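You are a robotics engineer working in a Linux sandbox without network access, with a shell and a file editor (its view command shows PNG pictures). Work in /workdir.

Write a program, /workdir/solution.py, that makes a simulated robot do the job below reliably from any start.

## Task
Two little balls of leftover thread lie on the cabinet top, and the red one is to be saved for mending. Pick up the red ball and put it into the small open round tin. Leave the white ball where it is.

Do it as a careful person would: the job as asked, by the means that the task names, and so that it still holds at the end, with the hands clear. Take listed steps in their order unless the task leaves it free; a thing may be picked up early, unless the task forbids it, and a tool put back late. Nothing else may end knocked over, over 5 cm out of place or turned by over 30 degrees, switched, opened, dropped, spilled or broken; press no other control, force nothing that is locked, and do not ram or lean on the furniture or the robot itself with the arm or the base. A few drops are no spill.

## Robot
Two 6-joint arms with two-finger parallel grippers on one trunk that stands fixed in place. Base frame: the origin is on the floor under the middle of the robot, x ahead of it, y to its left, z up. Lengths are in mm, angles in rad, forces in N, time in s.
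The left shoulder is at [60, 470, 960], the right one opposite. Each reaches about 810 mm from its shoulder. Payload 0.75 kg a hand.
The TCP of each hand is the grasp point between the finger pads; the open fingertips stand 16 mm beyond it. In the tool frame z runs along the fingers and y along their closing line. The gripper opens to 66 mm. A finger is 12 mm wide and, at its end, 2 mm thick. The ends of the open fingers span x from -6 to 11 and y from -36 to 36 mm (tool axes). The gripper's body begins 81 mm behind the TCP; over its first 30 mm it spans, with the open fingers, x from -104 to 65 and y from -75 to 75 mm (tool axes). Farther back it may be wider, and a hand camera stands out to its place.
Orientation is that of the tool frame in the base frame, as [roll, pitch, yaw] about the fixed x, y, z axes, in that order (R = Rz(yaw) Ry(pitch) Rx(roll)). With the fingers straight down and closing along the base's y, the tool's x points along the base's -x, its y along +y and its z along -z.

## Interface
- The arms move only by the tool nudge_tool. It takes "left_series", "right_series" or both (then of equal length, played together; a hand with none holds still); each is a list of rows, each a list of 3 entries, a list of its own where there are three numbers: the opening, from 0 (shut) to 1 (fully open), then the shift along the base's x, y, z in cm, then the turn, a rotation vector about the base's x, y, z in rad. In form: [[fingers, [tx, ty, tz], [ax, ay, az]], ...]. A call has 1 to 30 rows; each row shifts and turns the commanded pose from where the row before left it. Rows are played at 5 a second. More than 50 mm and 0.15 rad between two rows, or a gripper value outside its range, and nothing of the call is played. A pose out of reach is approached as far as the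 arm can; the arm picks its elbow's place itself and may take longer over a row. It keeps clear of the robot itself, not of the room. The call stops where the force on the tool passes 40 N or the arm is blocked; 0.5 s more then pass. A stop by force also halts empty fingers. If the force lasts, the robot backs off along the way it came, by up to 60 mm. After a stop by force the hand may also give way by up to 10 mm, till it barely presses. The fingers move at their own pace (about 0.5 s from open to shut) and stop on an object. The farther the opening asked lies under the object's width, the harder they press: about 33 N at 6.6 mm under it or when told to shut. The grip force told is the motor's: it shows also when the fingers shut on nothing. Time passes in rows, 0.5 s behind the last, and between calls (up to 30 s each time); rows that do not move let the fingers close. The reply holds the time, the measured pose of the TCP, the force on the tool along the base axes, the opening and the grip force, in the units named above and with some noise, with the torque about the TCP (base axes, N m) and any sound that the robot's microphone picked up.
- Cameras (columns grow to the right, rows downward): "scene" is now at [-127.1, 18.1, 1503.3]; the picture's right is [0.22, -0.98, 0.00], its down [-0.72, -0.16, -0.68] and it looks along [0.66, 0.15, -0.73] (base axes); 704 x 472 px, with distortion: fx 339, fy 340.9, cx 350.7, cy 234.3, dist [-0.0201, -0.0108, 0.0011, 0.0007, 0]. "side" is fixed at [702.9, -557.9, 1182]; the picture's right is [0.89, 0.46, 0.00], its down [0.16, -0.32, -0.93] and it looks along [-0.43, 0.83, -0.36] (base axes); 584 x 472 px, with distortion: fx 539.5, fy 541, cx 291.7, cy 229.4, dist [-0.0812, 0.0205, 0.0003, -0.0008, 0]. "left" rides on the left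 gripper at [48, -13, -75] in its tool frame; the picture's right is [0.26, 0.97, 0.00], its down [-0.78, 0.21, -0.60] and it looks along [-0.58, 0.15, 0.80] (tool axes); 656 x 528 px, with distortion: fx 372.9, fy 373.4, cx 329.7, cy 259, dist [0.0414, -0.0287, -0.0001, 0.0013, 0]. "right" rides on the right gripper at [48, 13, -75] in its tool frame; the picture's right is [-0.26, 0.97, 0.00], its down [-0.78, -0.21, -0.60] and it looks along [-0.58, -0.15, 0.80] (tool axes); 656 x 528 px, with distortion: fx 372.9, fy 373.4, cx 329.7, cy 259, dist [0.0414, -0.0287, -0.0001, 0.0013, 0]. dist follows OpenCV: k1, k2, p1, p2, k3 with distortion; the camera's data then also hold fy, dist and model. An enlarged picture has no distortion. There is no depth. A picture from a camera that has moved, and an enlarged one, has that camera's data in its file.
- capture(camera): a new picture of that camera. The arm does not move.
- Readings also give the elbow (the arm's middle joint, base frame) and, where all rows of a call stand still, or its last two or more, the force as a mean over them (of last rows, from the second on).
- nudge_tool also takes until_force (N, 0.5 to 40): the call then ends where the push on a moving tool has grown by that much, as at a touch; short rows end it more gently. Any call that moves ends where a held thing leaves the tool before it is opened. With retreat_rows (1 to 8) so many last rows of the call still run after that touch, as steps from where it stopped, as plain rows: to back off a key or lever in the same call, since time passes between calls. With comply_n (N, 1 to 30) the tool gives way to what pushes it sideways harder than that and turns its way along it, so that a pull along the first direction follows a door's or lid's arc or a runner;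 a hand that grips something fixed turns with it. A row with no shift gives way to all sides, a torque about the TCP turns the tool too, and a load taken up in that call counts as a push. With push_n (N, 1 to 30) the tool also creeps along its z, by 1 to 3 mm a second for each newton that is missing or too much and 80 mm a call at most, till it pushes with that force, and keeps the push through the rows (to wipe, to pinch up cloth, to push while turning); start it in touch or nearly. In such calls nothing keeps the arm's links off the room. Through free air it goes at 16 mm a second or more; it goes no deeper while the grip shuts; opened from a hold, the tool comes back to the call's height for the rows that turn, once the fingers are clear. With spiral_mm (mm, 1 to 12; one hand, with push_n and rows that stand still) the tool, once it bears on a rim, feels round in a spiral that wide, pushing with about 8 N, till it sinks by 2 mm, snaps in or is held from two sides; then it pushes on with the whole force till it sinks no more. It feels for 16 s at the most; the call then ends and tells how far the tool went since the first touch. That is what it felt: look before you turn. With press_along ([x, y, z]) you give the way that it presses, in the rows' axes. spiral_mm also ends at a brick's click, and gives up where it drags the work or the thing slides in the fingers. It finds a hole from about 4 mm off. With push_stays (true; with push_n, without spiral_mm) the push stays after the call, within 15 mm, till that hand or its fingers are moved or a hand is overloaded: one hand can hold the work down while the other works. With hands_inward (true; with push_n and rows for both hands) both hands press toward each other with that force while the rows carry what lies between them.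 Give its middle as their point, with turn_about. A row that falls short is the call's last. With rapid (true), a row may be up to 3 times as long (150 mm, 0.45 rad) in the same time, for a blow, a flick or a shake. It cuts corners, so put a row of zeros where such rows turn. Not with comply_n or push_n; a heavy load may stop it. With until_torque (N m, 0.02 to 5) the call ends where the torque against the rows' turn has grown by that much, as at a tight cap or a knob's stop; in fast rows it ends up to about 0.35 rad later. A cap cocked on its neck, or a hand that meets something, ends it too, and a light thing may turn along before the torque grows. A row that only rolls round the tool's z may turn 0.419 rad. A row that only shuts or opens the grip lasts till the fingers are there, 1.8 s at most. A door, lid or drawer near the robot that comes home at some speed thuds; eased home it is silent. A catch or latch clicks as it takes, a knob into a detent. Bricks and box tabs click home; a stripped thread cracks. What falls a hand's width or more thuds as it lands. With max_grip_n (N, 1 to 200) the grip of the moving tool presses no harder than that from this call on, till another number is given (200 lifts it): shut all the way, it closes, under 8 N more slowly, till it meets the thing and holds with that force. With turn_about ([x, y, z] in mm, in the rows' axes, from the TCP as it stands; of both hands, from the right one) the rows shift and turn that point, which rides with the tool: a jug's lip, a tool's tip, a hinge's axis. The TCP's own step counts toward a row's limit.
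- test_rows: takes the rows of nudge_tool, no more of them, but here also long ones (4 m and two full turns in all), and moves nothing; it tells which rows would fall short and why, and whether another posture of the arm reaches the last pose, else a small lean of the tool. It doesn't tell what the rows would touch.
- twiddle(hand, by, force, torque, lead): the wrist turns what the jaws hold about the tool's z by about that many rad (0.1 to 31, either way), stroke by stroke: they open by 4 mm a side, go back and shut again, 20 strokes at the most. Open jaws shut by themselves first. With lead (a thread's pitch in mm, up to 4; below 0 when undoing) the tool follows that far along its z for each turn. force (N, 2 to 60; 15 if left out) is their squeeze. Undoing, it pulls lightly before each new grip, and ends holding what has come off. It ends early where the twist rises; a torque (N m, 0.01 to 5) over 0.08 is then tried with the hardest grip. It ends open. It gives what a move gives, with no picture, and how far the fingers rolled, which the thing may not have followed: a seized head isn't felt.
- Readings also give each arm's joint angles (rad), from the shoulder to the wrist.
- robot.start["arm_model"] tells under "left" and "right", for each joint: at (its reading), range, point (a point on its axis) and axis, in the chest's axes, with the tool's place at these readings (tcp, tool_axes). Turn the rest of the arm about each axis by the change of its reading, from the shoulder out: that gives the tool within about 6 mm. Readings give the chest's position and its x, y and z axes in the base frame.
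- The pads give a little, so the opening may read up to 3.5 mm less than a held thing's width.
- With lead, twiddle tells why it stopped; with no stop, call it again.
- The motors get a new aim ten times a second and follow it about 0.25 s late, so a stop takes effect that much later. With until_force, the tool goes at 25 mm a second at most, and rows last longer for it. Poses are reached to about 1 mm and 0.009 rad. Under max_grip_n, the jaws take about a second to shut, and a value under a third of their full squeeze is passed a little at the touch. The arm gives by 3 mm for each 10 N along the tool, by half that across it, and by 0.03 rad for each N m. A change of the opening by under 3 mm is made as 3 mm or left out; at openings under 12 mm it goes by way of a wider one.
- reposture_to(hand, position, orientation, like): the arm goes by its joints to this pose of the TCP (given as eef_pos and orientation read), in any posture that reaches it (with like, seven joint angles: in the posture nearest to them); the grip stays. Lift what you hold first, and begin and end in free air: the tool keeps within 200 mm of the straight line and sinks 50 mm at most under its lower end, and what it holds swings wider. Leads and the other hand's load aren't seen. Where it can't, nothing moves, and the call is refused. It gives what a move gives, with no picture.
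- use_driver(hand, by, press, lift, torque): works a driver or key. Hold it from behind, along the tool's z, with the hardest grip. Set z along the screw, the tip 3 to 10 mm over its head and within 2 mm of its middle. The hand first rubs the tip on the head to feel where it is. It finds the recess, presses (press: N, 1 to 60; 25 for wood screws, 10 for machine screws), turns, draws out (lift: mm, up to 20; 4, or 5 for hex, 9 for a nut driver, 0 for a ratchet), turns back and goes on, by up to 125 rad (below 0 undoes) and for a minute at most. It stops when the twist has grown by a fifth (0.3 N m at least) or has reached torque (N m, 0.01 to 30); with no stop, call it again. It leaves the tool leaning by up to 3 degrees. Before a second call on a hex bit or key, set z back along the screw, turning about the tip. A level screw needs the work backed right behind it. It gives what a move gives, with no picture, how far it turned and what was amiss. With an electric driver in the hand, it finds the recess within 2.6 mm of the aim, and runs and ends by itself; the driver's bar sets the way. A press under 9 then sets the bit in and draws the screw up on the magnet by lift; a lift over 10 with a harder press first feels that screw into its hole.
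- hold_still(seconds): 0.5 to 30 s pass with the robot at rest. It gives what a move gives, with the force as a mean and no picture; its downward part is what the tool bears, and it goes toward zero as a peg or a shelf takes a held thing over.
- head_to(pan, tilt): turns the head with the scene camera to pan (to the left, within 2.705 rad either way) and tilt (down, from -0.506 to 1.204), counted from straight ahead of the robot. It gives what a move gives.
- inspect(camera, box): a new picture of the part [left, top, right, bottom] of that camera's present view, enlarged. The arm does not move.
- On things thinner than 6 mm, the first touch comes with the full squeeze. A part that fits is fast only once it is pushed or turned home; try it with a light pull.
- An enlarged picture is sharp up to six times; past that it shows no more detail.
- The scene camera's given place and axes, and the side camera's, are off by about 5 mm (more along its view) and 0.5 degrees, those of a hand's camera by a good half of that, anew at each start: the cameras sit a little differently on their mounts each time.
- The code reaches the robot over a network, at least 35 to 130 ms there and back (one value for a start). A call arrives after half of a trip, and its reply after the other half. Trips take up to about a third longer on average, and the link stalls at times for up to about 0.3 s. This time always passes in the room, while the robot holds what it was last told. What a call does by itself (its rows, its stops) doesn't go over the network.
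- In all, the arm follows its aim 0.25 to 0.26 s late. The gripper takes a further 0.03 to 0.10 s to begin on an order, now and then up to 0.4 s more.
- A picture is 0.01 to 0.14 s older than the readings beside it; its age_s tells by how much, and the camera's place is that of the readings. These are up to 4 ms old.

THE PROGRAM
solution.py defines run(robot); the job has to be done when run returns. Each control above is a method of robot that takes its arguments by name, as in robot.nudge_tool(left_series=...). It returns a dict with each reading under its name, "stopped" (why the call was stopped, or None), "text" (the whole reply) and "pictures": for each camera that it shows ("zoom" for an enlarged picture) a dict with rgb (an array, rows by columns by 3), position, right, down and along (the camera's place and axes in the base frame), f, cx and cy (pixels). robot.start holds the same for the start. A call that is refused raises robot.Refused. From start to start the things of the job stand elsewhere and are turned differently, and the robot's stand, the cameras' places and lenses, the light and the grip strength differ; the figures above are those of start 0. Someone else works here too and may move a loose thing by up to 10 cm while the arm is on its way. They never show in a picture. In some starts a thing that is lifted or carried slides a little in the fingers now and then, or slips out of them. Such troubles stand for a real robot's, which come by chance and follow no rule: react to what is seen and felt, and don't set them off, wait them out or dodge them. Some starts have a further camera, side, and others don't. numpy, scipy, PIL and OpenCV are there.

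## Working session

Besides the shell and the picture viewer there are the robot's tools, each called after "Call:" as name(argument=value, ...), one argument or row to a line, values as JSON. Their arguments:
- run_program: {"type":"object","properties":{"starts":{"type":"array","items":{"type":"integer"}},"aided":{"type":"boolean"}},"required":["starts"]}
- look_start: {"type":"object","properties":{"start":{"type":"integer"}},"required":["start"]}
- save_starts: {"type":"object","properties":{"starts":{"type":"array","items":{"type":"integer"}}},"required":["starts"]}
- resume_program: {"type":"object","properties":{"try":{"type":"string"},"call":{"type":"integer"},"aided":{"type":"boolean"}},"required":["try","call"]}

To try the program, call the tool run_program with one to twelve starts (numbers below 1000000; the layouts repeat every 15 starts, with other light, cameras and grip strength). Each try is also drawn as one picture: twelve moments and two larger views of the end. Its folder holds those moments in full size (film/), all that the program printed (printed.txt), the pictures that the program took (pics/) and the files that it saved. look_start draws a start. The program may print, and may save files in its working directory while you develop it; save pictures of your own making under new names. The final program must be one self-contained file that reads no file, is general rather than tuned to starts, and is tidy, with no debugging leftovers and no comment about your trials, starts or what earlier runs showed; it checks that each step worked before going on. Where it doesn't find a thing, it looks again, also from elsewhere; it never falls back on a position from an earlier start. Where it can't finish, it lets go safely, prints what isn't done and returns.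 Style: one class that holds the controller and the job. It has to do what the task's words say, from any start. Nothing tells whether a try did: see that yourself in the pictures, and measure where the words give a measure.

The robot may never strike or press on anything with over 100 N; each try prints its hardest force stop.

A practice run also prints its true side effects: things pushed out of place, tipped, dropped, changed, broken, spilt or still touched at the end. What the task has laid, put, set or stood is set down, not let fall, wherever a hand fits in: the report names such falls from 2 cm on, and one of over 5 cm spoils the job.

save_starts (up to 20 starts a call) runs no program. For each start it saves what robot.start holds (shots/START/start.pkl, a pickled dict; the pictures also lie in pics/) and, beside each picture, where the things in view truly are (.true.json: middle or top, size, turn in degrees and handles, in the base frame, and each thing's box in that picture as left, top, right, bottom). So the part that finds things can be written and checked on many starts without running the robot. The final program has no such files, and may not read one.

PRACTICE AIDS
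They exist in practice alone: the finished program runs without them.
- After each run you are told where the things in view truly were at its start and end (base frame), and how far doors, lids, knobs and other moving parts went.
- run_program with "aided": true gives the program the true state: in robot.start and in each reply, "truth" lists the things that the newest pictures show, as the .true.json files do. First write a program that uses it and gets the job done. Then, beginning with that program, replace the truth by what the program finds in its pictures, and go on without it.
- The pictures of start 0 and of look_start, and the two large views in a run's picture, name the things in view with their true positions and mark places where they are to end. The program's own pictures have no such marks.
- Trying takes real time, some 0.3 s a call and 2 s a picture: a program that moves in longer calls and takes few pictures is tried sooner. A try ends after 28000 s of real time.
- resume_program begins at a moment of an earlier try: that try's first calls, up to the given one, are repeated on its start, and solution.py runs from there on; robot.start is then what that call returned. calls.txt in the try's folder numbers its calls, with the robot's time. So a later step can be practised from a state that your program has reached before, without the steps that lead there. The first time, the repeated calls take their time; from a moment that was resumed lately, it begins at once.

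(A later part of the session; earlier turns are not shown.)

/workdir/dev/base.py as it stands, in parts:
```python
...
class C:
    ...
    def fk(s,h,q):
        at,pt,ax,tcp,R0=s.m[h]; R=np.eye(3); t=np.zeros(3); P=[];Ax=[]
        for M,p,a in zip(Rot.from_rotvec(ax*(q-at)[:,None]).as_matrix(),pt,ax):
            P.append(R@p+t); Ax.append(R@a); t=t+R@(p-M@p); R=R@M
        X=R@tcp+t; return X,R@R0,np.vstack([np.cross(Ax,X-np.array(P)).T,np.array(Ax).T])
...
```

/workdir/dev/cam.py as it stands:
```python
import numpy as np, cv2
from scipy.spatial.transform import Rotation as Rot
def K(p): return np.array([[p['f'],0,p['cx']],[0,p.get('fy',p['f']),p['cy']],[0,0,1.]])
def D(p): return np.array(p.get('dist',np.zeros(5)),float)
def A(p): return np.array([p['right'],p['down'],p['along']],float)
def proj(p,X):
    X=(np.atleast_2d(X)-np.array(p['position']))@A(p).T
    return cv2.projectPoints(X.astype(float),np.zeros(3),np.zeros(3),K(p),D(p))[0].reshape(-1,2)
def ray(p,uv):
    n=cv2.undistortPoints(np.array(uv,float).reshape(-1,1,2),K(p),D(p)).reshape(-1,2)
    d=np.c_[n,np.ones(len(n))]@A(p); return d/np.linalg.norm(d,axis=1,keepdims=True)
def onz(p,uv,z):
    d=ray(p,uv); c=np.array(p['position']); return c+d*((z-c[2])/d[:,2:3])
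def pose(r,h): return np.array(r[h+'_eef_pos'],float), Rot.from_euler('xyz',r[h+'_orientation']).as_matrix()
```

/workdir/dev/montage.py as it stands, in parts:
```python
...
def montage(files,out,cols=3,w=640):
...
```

View /workdir/dev/m1.png

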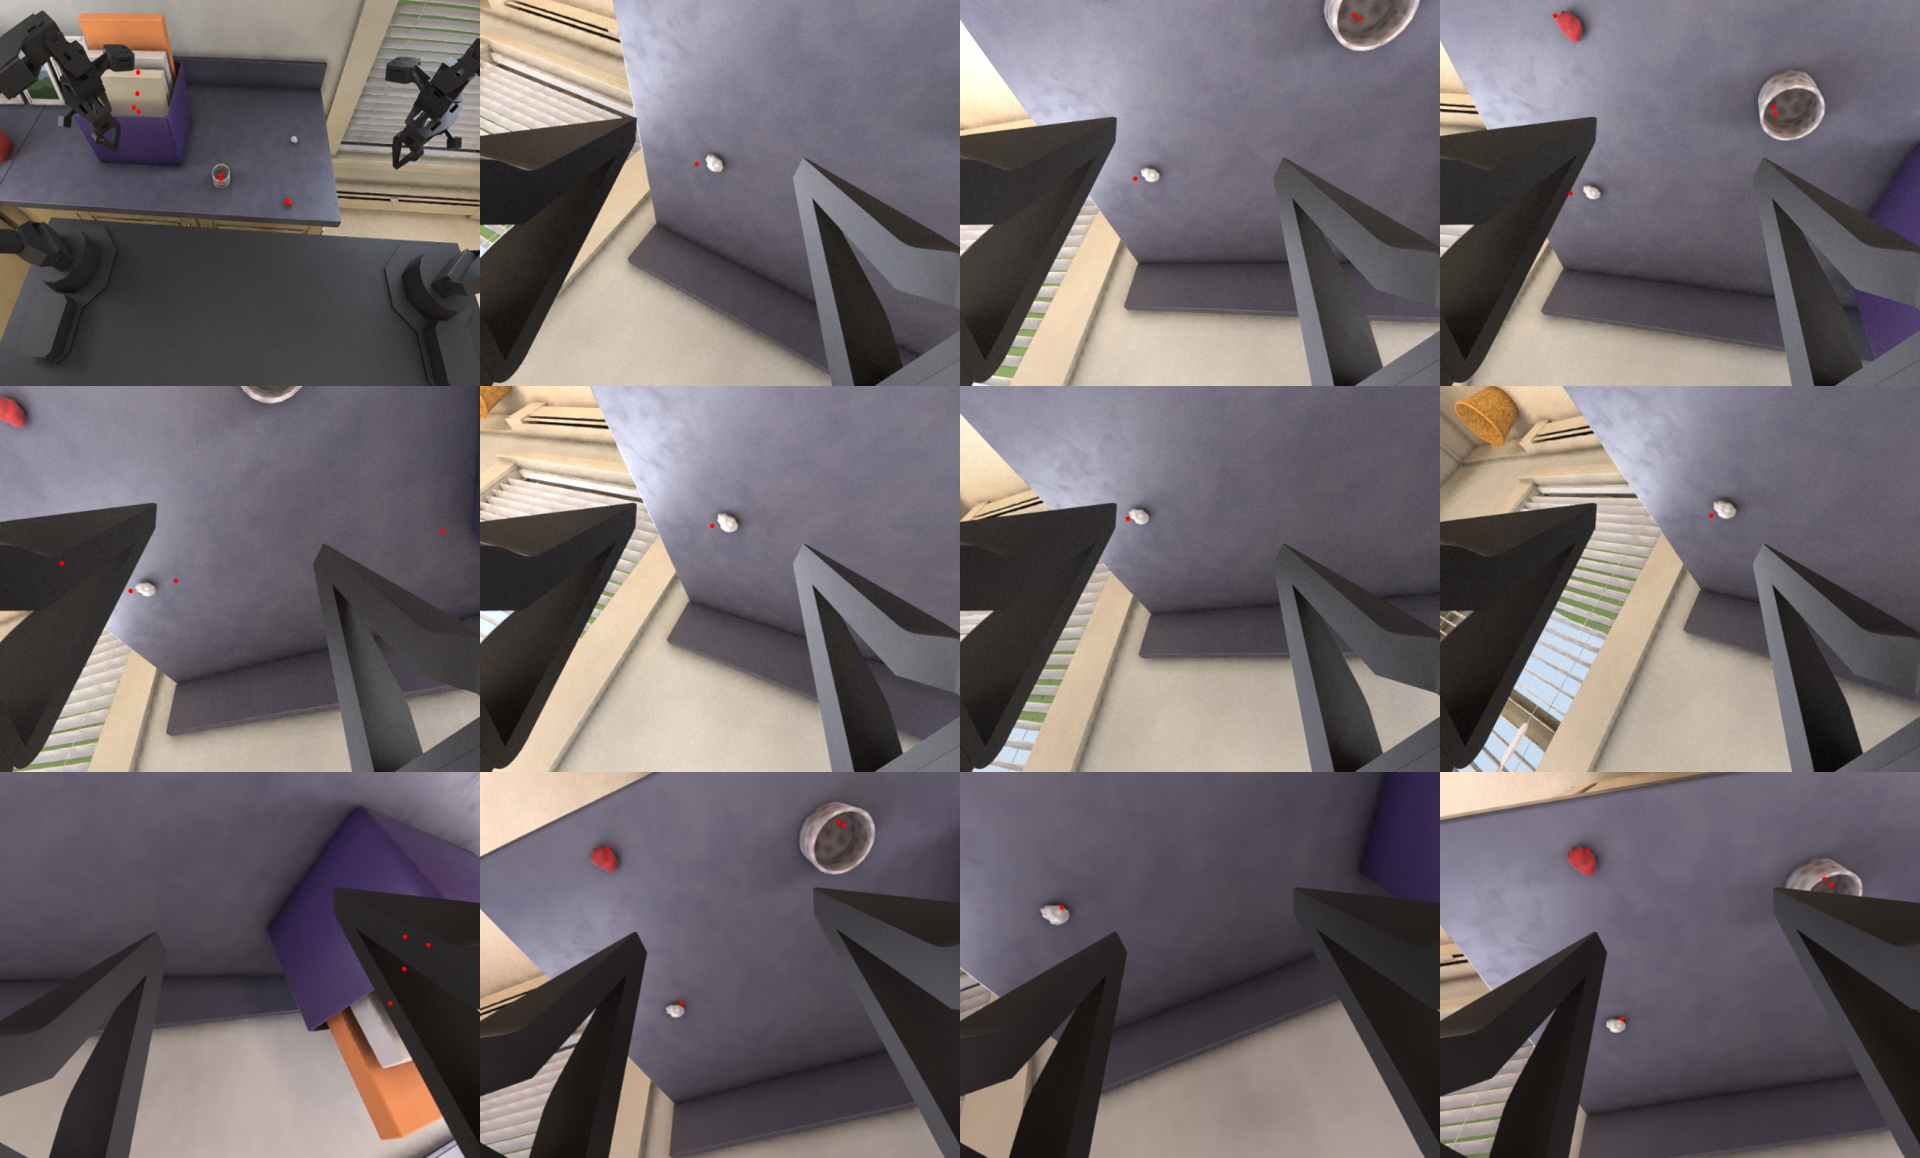

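```bash
cd /workdir && cat > dev/a9.py <<'EOF'
import pickle,sys; sys.path.insert(0,'dev')
from cam import *; from kin import Kin
from scipy.optimize import least_squares
np.set_printoptions(precision=1,suppress=True,linewidth=200)
camt=pickle.load(open('dev/camt.pkl','rb'))
IDX=[0,1,3,4,5,6]
def blobs(im,kind):
    f=im.astype(np.float32)
    if kind=='red': m=(f[...,0]>1.6*f[...,1]+10)&(f[...,0]>1.4*f[...,2])
    else:
        bg=cv2.medianBlur(im,61).astype(np.float32); m=(f[...,0]>bg[...,0]*1.15+8)&(f[...,0]>.92*f[...,2])
    n,l,st,ce=cv2.connectedComponentsWithStats(cv2.morphologyEx(m.astype(np.uint8),cv2.MORPH_OPEN,np.ones((3,3))))
    return [(st[i],ce[i]) for i in range(1,n) if st[i,4]>60]
for s in (8,0,6):
    log,moves,am=pickle.load(open(f'runs/006_start{s}/log.pkl','rb'))
    balls={}
    for name,c,p,r in log:
        for t in r['truth']:
            if t['size'][:2]==[28,24]: balls['white' if t['yaw']==-90 else 'red']=np.array(t['centre'])
    for h in('left','right'):
        obs=[]
        for name,c,p,r in log:
            if c!=h: continue
            for k,X in balls.items():
                z=(X-p['position'])@p['along']
                if z<30: continue
                u=proj(p,X)[0]; sz=26*373/z
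                b=[(np.linalg.norm(ce-u),st,ce) for st,ce in blobs(p['rgb'],k) if .55*sz<min(st[2:4]) and max(st[2:4])<1.6*sz and st[4]>.3*sz*sz and st[0]>1 and st[1]>1 and st[0]+st[2]<655]
                if b and min(b,key=lambda x:x[0])[0]<75: obs.append((p,r,X,min(b,key=lambda x:x[0])[2]))
        kin=Kin(am[h],r['chest position'],r['chest axes'])
        def res(x,mode):
            out=[]
            for p,r,X,uv in obs:
                P,R=pose(r,h); c=R.T@(p['position']-P)+camt[s,h]; Ac=A(p)@R
                q=np.array(r[h+'_joint angles'])[IDX]; J=kin.fk(q)[2]
                if mode=='joint': d=J@x[:6]; P=P+d[:3]; R=Rot.from_rotvec(d[3:]).as_matrix()@R
                if mode=='base': R=Rot.from_rotvec(x[:3]).as_matrix()@R; P=P+x[3:6]*100
                if mode=='tool': P=P+R@x[3:6]*100; R=R@Rot.from_rotvec(x[:3]).as_matrix()
                if mode=='baserot': R=Rot.from_rotvec(x[:3]).as_matrix()@R
                if mode=='toolrot': R=R@Rot.from_rotvec(x[:3]).as_matrix()
                if mode=='both': R=Rot.from_rotvec(x[:3]).as_matrix()@R@Rot.from_rotvec(x[3:6]).as_matrix()
                Ac=Ac@R.T; out.append(proj(dict(p,position=P+R@c,right=Ac[0],down=Ac[1],along=Ac[2]),X)[0]-uv)
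            return np.r_[np.concatenate(out),x*2]
        print(s,h,len(obs),'raw rms',np.sqrt(np.mean(res(np.zeros(6),'joint')[:-6]**2)).round(1))
        for mode in('joint','base','tool','baserot','toolrot','both'):
            o=least_squares(res,np.zeros(6),args=(mode,),loss='soft_l1'); e=o.fun[:-6]
            print('   ',f'{mode:8s}','rms %.2f med %.2f'%(np.sqrt(np.mean(e**2)),np.median(np.abs(e))),o.x*1000)
EOF
python3 dev/a9.py
```

```text
8 left 15 raw rms 15.3
    joint    rms 1.07 med 0.36 [  9.5  18.1 -38.  -15.4   4.8 -63.5]
    base     rms 2.55 med 1.06 [ 29.6 -23.3 -85.5  20.5 -66.7 146.8]
    tool     rms 3.30 med 1.61 [  3.9 -34.4  66.1   6.1 -85.5  -2.2]
    baserot  rms 4.06 med 1.24 [ -3.2 -62.8 -96.8   0.    0.    0. ]
    toolrot  rms 3.44 med 1.99 [ 33.1 -31.8  72.9   0.    0.    0. ]
    both     rms 1.95 med 0.94 [-42.7 -44.2  -9.5   3.2  21.6  63.3]
8 right 9 raw rms 9.9
    joint    rms 0.41 med 0.23 [  1.9  -1.   -2.5  21.9 -11.7 -15.5]
    base     rms 1.30 med 0.27 [ 30.5   6.7  15.7 -38.5  31.8  10.4]
    tool     rms 1.24 med 0.62 [-24.9   3.2 -14.7  34.   42.7   8.8]
    baserot  rms 2.00 med 1.02 [40.8 12.5 14.5  0.   0.   0. ]
    toolrot  rms 1.94 med 1.09 [-42.6  11.8 -11.6   0.    0.    0. ]
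    both     rms 1.70 med 0.98 [ 21.5   3.7 -34.2 -23.8  11.1 -45.2]
0 left 27 raw rms 21.0
    joint    rms 0.59 med 0.32 [-24.8  13.5 -24.2  53.9  31.2  53.1]
    base     rms 1.20 med 0.82 [-68.5  85.7  82.3  63.5 105.4 -13.7]
    tool     rms 4.19 med 2.76 [  4.6  54.5 -84.7 -28.8  29.4 -50.9]
    baserot  rms 2.07 med 1.30 [-33.1  70.7  99.1   0.    0.    0. ]
    toolrot  rms 4.33 med 2.89 [ -9.7  39.3 -84.6   0.    0.    0. ]
    both     rms 1.63 med 0.98 [-12.7  76.1  55.4  -2.9 -18.6 -30.7]
0 right 19 raw rms 23.9
    joint    rms 17.04 med 1.29 [-39.7 -22.2  24.2 112.1   3.  -83.4]
    base     rms 17.63 med 5.53 [ 116.2  129.5   48.8    0.7 -280.9  315.2]
    tool     rms 19.22 med 2.65 [-42.  107.1 -25.4 -17.7 -16.6 -79.7]
    baserot  rms 18.38 med 5.76 [-24.5  82.4  46.8   0.    0.    0. ]
    toolrot  rms 19.26 med 2.84 [-25.5  93.5 -26.9   0.    0.    0. ]
    both     rms 18.48 med 2.12 [  52.5   80.1 -128.7  -12.    23.  -133. ]
6 left 7 raw rms 8.7
    joint    rms 1.10 med 0.34 [ 11.5  28.9 -26.6 -43.9   3.3 -21.5]
    base     rms 1.23 med 0.59 [ 43.5 -75.7 -23.7 -42.1 -78.7 -73.5]
    tool     rms 2.56 med 0.91 [-113.6  -42.5   -3.1   49.7 -210.    33.5]
    baserot  rms 3.06 med 1.64 [ 25.3 -41.3 -26.1   0.    0.    0. ]
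    toolrot  rms 4.56 med 1.84 [-24.2 -16.5  10.3   0.    0.    0. ]
    both     rms 1.89 med 0.69 [  41.9  -79.9 -119.1   -4.6    0.3  -58.2]
6 right 4 raw rms 6.7
    joint    rms 0.67 med 0.24 [ 56.2 -13.2  32.  -81.3 -25.8  59.2]
    base     rms 1.00 med 0.33 [-62.6 -63.3 -65.3 -16.2 178.2 -50.1]
    tool     rms 0.17 med 0.07 [ -13.8   55.4 -176.9   21.3 -245.   -51.2]
    baserot  rms 1.29 med 0.97 [-24.  -18.6  12.9   0.    0.    0. ]
    toolrot  rms 1.06 med 0.64 [ 36.9   1.4 -39.7   0.    0.    0. ]
    both     rms 0.57 med 0.25 [ 17.  -38.2 107.8  49.7  31.9  76.5]
```

```bash
cd /workdir && cat >> dev/a9.py <<'EOF'
            if mode=='joint':
                E=np.array([kin.fk(np.array(r[h+'_joint angles'])[IDX])[2]@o.x for p,r,X,uv in obs]); print('        tcp err mean',E[:,:3].mean(0),'sd',E[:,:3].std(0),'rot',E[:,3:].mean(0)*1000, 'n out',(np.abs(e)>4).sum())
EOF
sed -i "s/for mode in('joint','base','tool','baserot','toolrot','both')/for mode in('joint',)/" dev/a9.py; python3 dev/a9.py
python3 - <<'EOF'
import pickle,numpy as np,json,glob
np.set_printoptions(precision=3,suppress=True,linewidth=200)
d=pickle.load(open('/workdir/shots/0/start.pkl','rb'))
for h in('left','right'):
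    m=d['arm_model'][h]
    for k in m: print(h,k,np.array(m[k]).tolist())
for s in range(15):
    d=pickle.load(open(f'/workdir/shots/{s}/start.pkl','rb'))
    T={}
    for f in glob.glob(f'/workdir/shots/{s}/pics/*.true.json'):
        j=json.load(open(f)); j=j if isinstance(j,list) else j.get('things',j)
        for t in j:
            if 'centre' in t: T[(t['name'],tuple(t['centre']))]=t
    print(s,'L',d['left_eef_pos'],'R',d['right_eef_pos'],'head',d['head pan, tilt'])
    if s in(0,1,7,13):
        for k,t in T.items(): print('     ',k,t['size'],t['yaw'],t.get('foot_top_z'))
EOF
```

```text
8 left 15 raw rms 15.3
    joint    rms 1.07 med 0.36 [  9.5  18.1 -38.  -15.4   4.8 -63.5]
        tcp err mean [ 1.3 -7.7  3.2] sd [0.9 0.8 0.5] rot [  6.1 -39.8 -68.8] n out 0
8 right 9 raw rms 9.9
    joint    rms 0.41 med 0.23 [  1.9  -1.   -2.5  21.9 -11.7 -15.5]
        tcp err mean [-3.1  5.   1.4] sd [0.3 0.2 0.3] rot [22.8 10.4 15. ] n out 0
0 left 27 raw rms 21.0
    joint    rms 0.59 med 0.32 [-24.8  13.5 -24.2  53.9  31.2  53.1]
        tcp err mean [ 4.   2.9 -1.1] sd [2.3 1.2 1. ] rot [-20.3  72.2  78.2] n out 0
0 right 19 raw rms 23.9
    joint    rms 17.04 med 1.29 [-39.7 -22.2  24.2 112.1   3.  -83.4]
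        tcp err mean [-2.1 -6.1  3.4] sd [3.3 1.4 0.4] rot [40.3 78.6 26.1] n out 5
6 left 7 raw rms 8.7
    joint    rms 1.10 med 0.34 [ 11.5  28.9 -26.6 -43.9   3.3 -21.5]
        tcp err mean [ 3.9 -4.  -6.8] sd [1.4 1.  0.6] rot [ 28.9 -40.7 -34.4] n out 0
6 right 4 raw rms 6.7
    joint    rms 0.67 med 0.24 [ 56.2 -13.2  32.  -81.3 -25.8  59.2]
        tcp err mean [-11.1   2.9  -3.1] sd [0.6 1.6 0.4] rot [-29.  -71.    7.3] n out 0
left at [0.63478, 0.2412, 0.0, 1.46328, 0.0014, 1.45054, 0.63268]
left range [[-3.05433, 3.05433], [-1.81514, 1.22173], [0.0, 0.0], [0.03491, 3.10669], [-3.05433, 3.05433], [-1.8326, 2.19911], [-3.05433, 3.05433]]
left point [[60.0, 470.0, -48.0], [60.0, 470.0, 0.0], [60.0, 470.0, 0.0], [164.3, 393.2, 277.1], [323.9, 275.7, 250.5], [403.7, 216.9, 237.1], [402.5, 217.6, 132.4]]
left axis [[0.0, 0.0, -1.0], [0.5929, 0.8053, 0.0], [0.0, 0.0, 0.0], [0.5929, 0.8053, 0.0], [-0.7981, 0.5876, 0.1332], [0.5928, 0.8054, -0.0015], [0.0116, -0.0067, 0.9999]]
left slides [False, False, False, False, False, False, False]
left tcp [401.4, 218.3, 37.4]
left tool_axes [[-0.9999, 0.0009, 0.0108], [0.001, 1.0, 0.0067], [-0.0108, 0.0067, -0.9999]]
right at [1.0472, 0.22585, 0.0, 1.27845, -0.00157, 1.64864, 1.04563]
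right range [[-3.05433, 3.05433], [-1.81514, 1.22173], [0.0, 0.0], [0.03491, 3.10669], [-3.05433, 3.05433], [-1.8326, 2.19911], [-3.05433, 3.05433]]
right point [[60.0, -470.0, -48.1], [60.0, -470.0, 0.0], [60.0, -470.0, 0.0], [122.6, -361.6, 279.0], [222.4, -188.7, 292.3], [272.3, -102.3, 299.0], [271.8, -103.4, 194.3]]
right axis [[0.0, 0.0, 1.0], [-0.866, 0.5, 0.0], [0.0, 0.0, 0.0], [-0.866, 0.5, 0.0], [0.4989, 0.8641, 0.0665], [-0.866, 0.5001, -0.0016], [-0.0043, -0.0107, -0.9999]]
right slides [False, False, False, False, False, False, False]
right tcp [271.5, -104.5, 99.3]
right tool_axes [[-1.0, -0.0006, 0.0035], [-0.0006, 0.9999, -0.0107], [-0.0035, -0.0107, -0.9999]]
0 L [401.5, 218.3, 997.5] R [271.6, -104.5, 1059.4] head [0.222, 0.826]
      ('thread tangle', (562.0, -55.0, 779.0)) [28.0, 24.0, 15.0] 164.0 [772.0, 787.0]
      ('snap tin', (565.0, 150.0, 792.0)) [60.0, 60.0, 40.0] 10.0 [772.0, 812.0]
      ('pattern binder', (550.0, 460.0, 903.0)) [260.0, 32.0, 250.0] -90.0 [778.0, 1028.0]
      ('pattern binder', (600.0, 460.0, 913.0)) [260.0, 32.0, 270.0] -90.0 [778.0, 1048.0]
      ('file box', (570.0, 460.0, 872.0)) [310.0, 240.0, 200.0] -90.0 [772.0, 972.0]
      ('pattern binder', (650.0, 460.0, 948.0)) [260.0, 32.0, 340.0] -90.0 [778.0, 1118.0]
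1 L [304.0, 288.3, 1108.4] R [354.0, -7.1, 995.9] head [-0.051, 0.799]
      ('thread tangle', (426.0, 54.0, 779.0)) [28.0, 24.0, 15.0] -162.0 [772.0, 787.0]
      ('thread tangle', (433.0, -110.0, 779.0)) [28.0, 24.0, 15.0] -90.0 [772.0, 787.0]
      ('snap tin', (427.0, 229.0, 792.0)) [60.0, 60.0, 40.0] -49.0 [772.0, 812.0]
      ('pattern binder', (550.0, 460.0, 903.0)) [260.0, 32.0, 250.0] -90.0 [778.0, 1028.0]
      ('pattern binder', (600.0, 460.0, 913.0)) [260.0, 32.0, 270.0] -90.0 [778.0, 1048.0]
      ('file box', (570.0, 460.0, 872.0)) [310.0, 240.0, 200.0] -90.0 [772.0, 972.0]
      ('pattern binder', (650.0, 460.0, 948.0)) [260.0, 32.0, 340.0] -90.0 [778.0, 1118.0]
2 L [350.1, 53.8, 996.7] R [377.9, -319.7, 1074.5] head [-0.41, 1.03]
3 L [339.7, 100.7, 1027.6] R [306.7, -178.1, 1111.2] head [0.215, 1.201]
4 L [348.4, 63.2, 995.8] R [362.0, -209.3, 998.4] head [-0.225, 0.965]
5 L [289.6, 19.2, 1069.2] R [351.0, -228.0, 1083.7] head [-0.496, 0.906]
6 L [267.7, 113.3, 1073.6] R [306.9, -177.7, 1111.4] head [-0.251, 1.168]
7 L [410.8, 397.2, 1028.7] R [352.1, -35.0, 996.3] head [0.504, 1.042]
      ('thread tangle', (539.0, 108.0, 779.0)) [28.0, 24.0, 15.0] -13.0 [772.0, 787.0]
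      ('pattern binder', (550.0, 460.0, 903.0)) [260.0, 32.0, 250.0] -90.0 [778.0, 1028.0]
      ('pattern binder', (600.0, 460.0, 913.0)) [260.0, 32.0, 270.0] -90.0 [778.0, 1048.0]
      ('file box', (570.0, 460.0, 872.0)) [310.0, 240.0, 200.0] -90.0 [772.0, 972.0]
      ('pattern binder', (650.0, 460.0, 948.0)) [260.0, 32.0, 340.0] -90.0 [778.0, 1118.0]
      ('snap tin', (405.0, 235.0, 792.0)) [60.0, 60.0, 40.0] -81.0 [772.0, 812.0]
      ('thread tangle', (630.0, 18.0, 779.0)) [28.0, 24.0, 15.0] -90.0 [772.0, 787.0]
8 L [341.6, 94.3, 1028.0] R [361.9, -210.5, 1031.5] head [0.066, 1.0]
9 L [290.7, 1.1, 1043.3] R [364.4, -342.5, 1046.9] head [0.229, 1.051]
10 L [349.8, 54.3, 996.5] R [324.0, -263.9, 1099.0] head [0.286, 1.112]
11 L [341.1, 95.7, 1034.9] R [348.5, -231.5, 1032.2] head [-0.4, 0.883]
12 L [364.1, 206.8, 1038.2] R [351.6, -39.9, 996.7] head [0.086, 0.742]
13 L [267.9, 112.8, 1079.9] R [331.7, -123.2, 1040.2] head [0.302, 0.846]
      ('thread tangle', (512.0, 3.0, 779.0)) [28.0, 24.0, 15.0] -91.0 [772.0, 787.0]
      ('snap tin', (616.0, 100.0, 792.0)) [60.0, 60.0, 40.0] -90.0 [772.0, 812.0]
      ('thread tangle', (696.0, -110.0, 779.0)) [28.0, 24.0, 15.0] -90.0 [772.0, 787.0]
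14 L [353.9, 3.1, 995.0] R [409.1, -353.5, 1072.9] head [-0.056, 1.093]
```

```bash
cd /workdir && cat > dev/a10.py <<'EOF'
import pickle,sys; sys.path.insert(0,'dev')
from cam import *; from montage import montage
ims=[]
def crop(p,X,mm=55,n=300):
    u=proj(p,X)[0]; z=(np.array(X)-p['position'])@p['along']; r=mm*p['f']/z
    M=np.array([[n/2/r,0,n/2-u[0]*n/2/r],[0,n/2/r,n/2-u[1]*n/2/r]]); return cv2.warpAffine(p['rgb'],M,(n,n),flags=cv2.INTER_CUBIC)[...,::-1].copy()
for d,s,tin in(('runs/004_start0',0,(565,150,812)),('runs/004_start4',4,(416,-60,812))):
    log,moves,am=pickle.load(open(d+'/log.pkl','rb'))
    for i in (0,3,9,12): ims.append(crop(log[i][2],tin,65))
for s,tin in((8,(363,103,812)),(0,(565,150,812)),(6,None)):
    log,moves,am=pickle.load(open(f'runs/006_start{s}/log.pkl','rb'))
    if tin is None: tin=[np.array(t['centre'])+[0,0,20] for t in log[0][3]['truth'] if t['name']=='snap tin' and 'centre' in t][0]
    k=0
    for name,c,p,r in log:
        u=proj(p,tin)[0]
        if 50<u[0]<600 and (50<u[1]<170 or c=='scene') and (tin-np.array(p['position']))@p['along']>50 and k<4: ims.append(crop(p,tin,65)); k+=1
montage(ims,'dev/m1.png',6,300)
EOF
python3 dev/a10.py
```

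```text
(no output)
```

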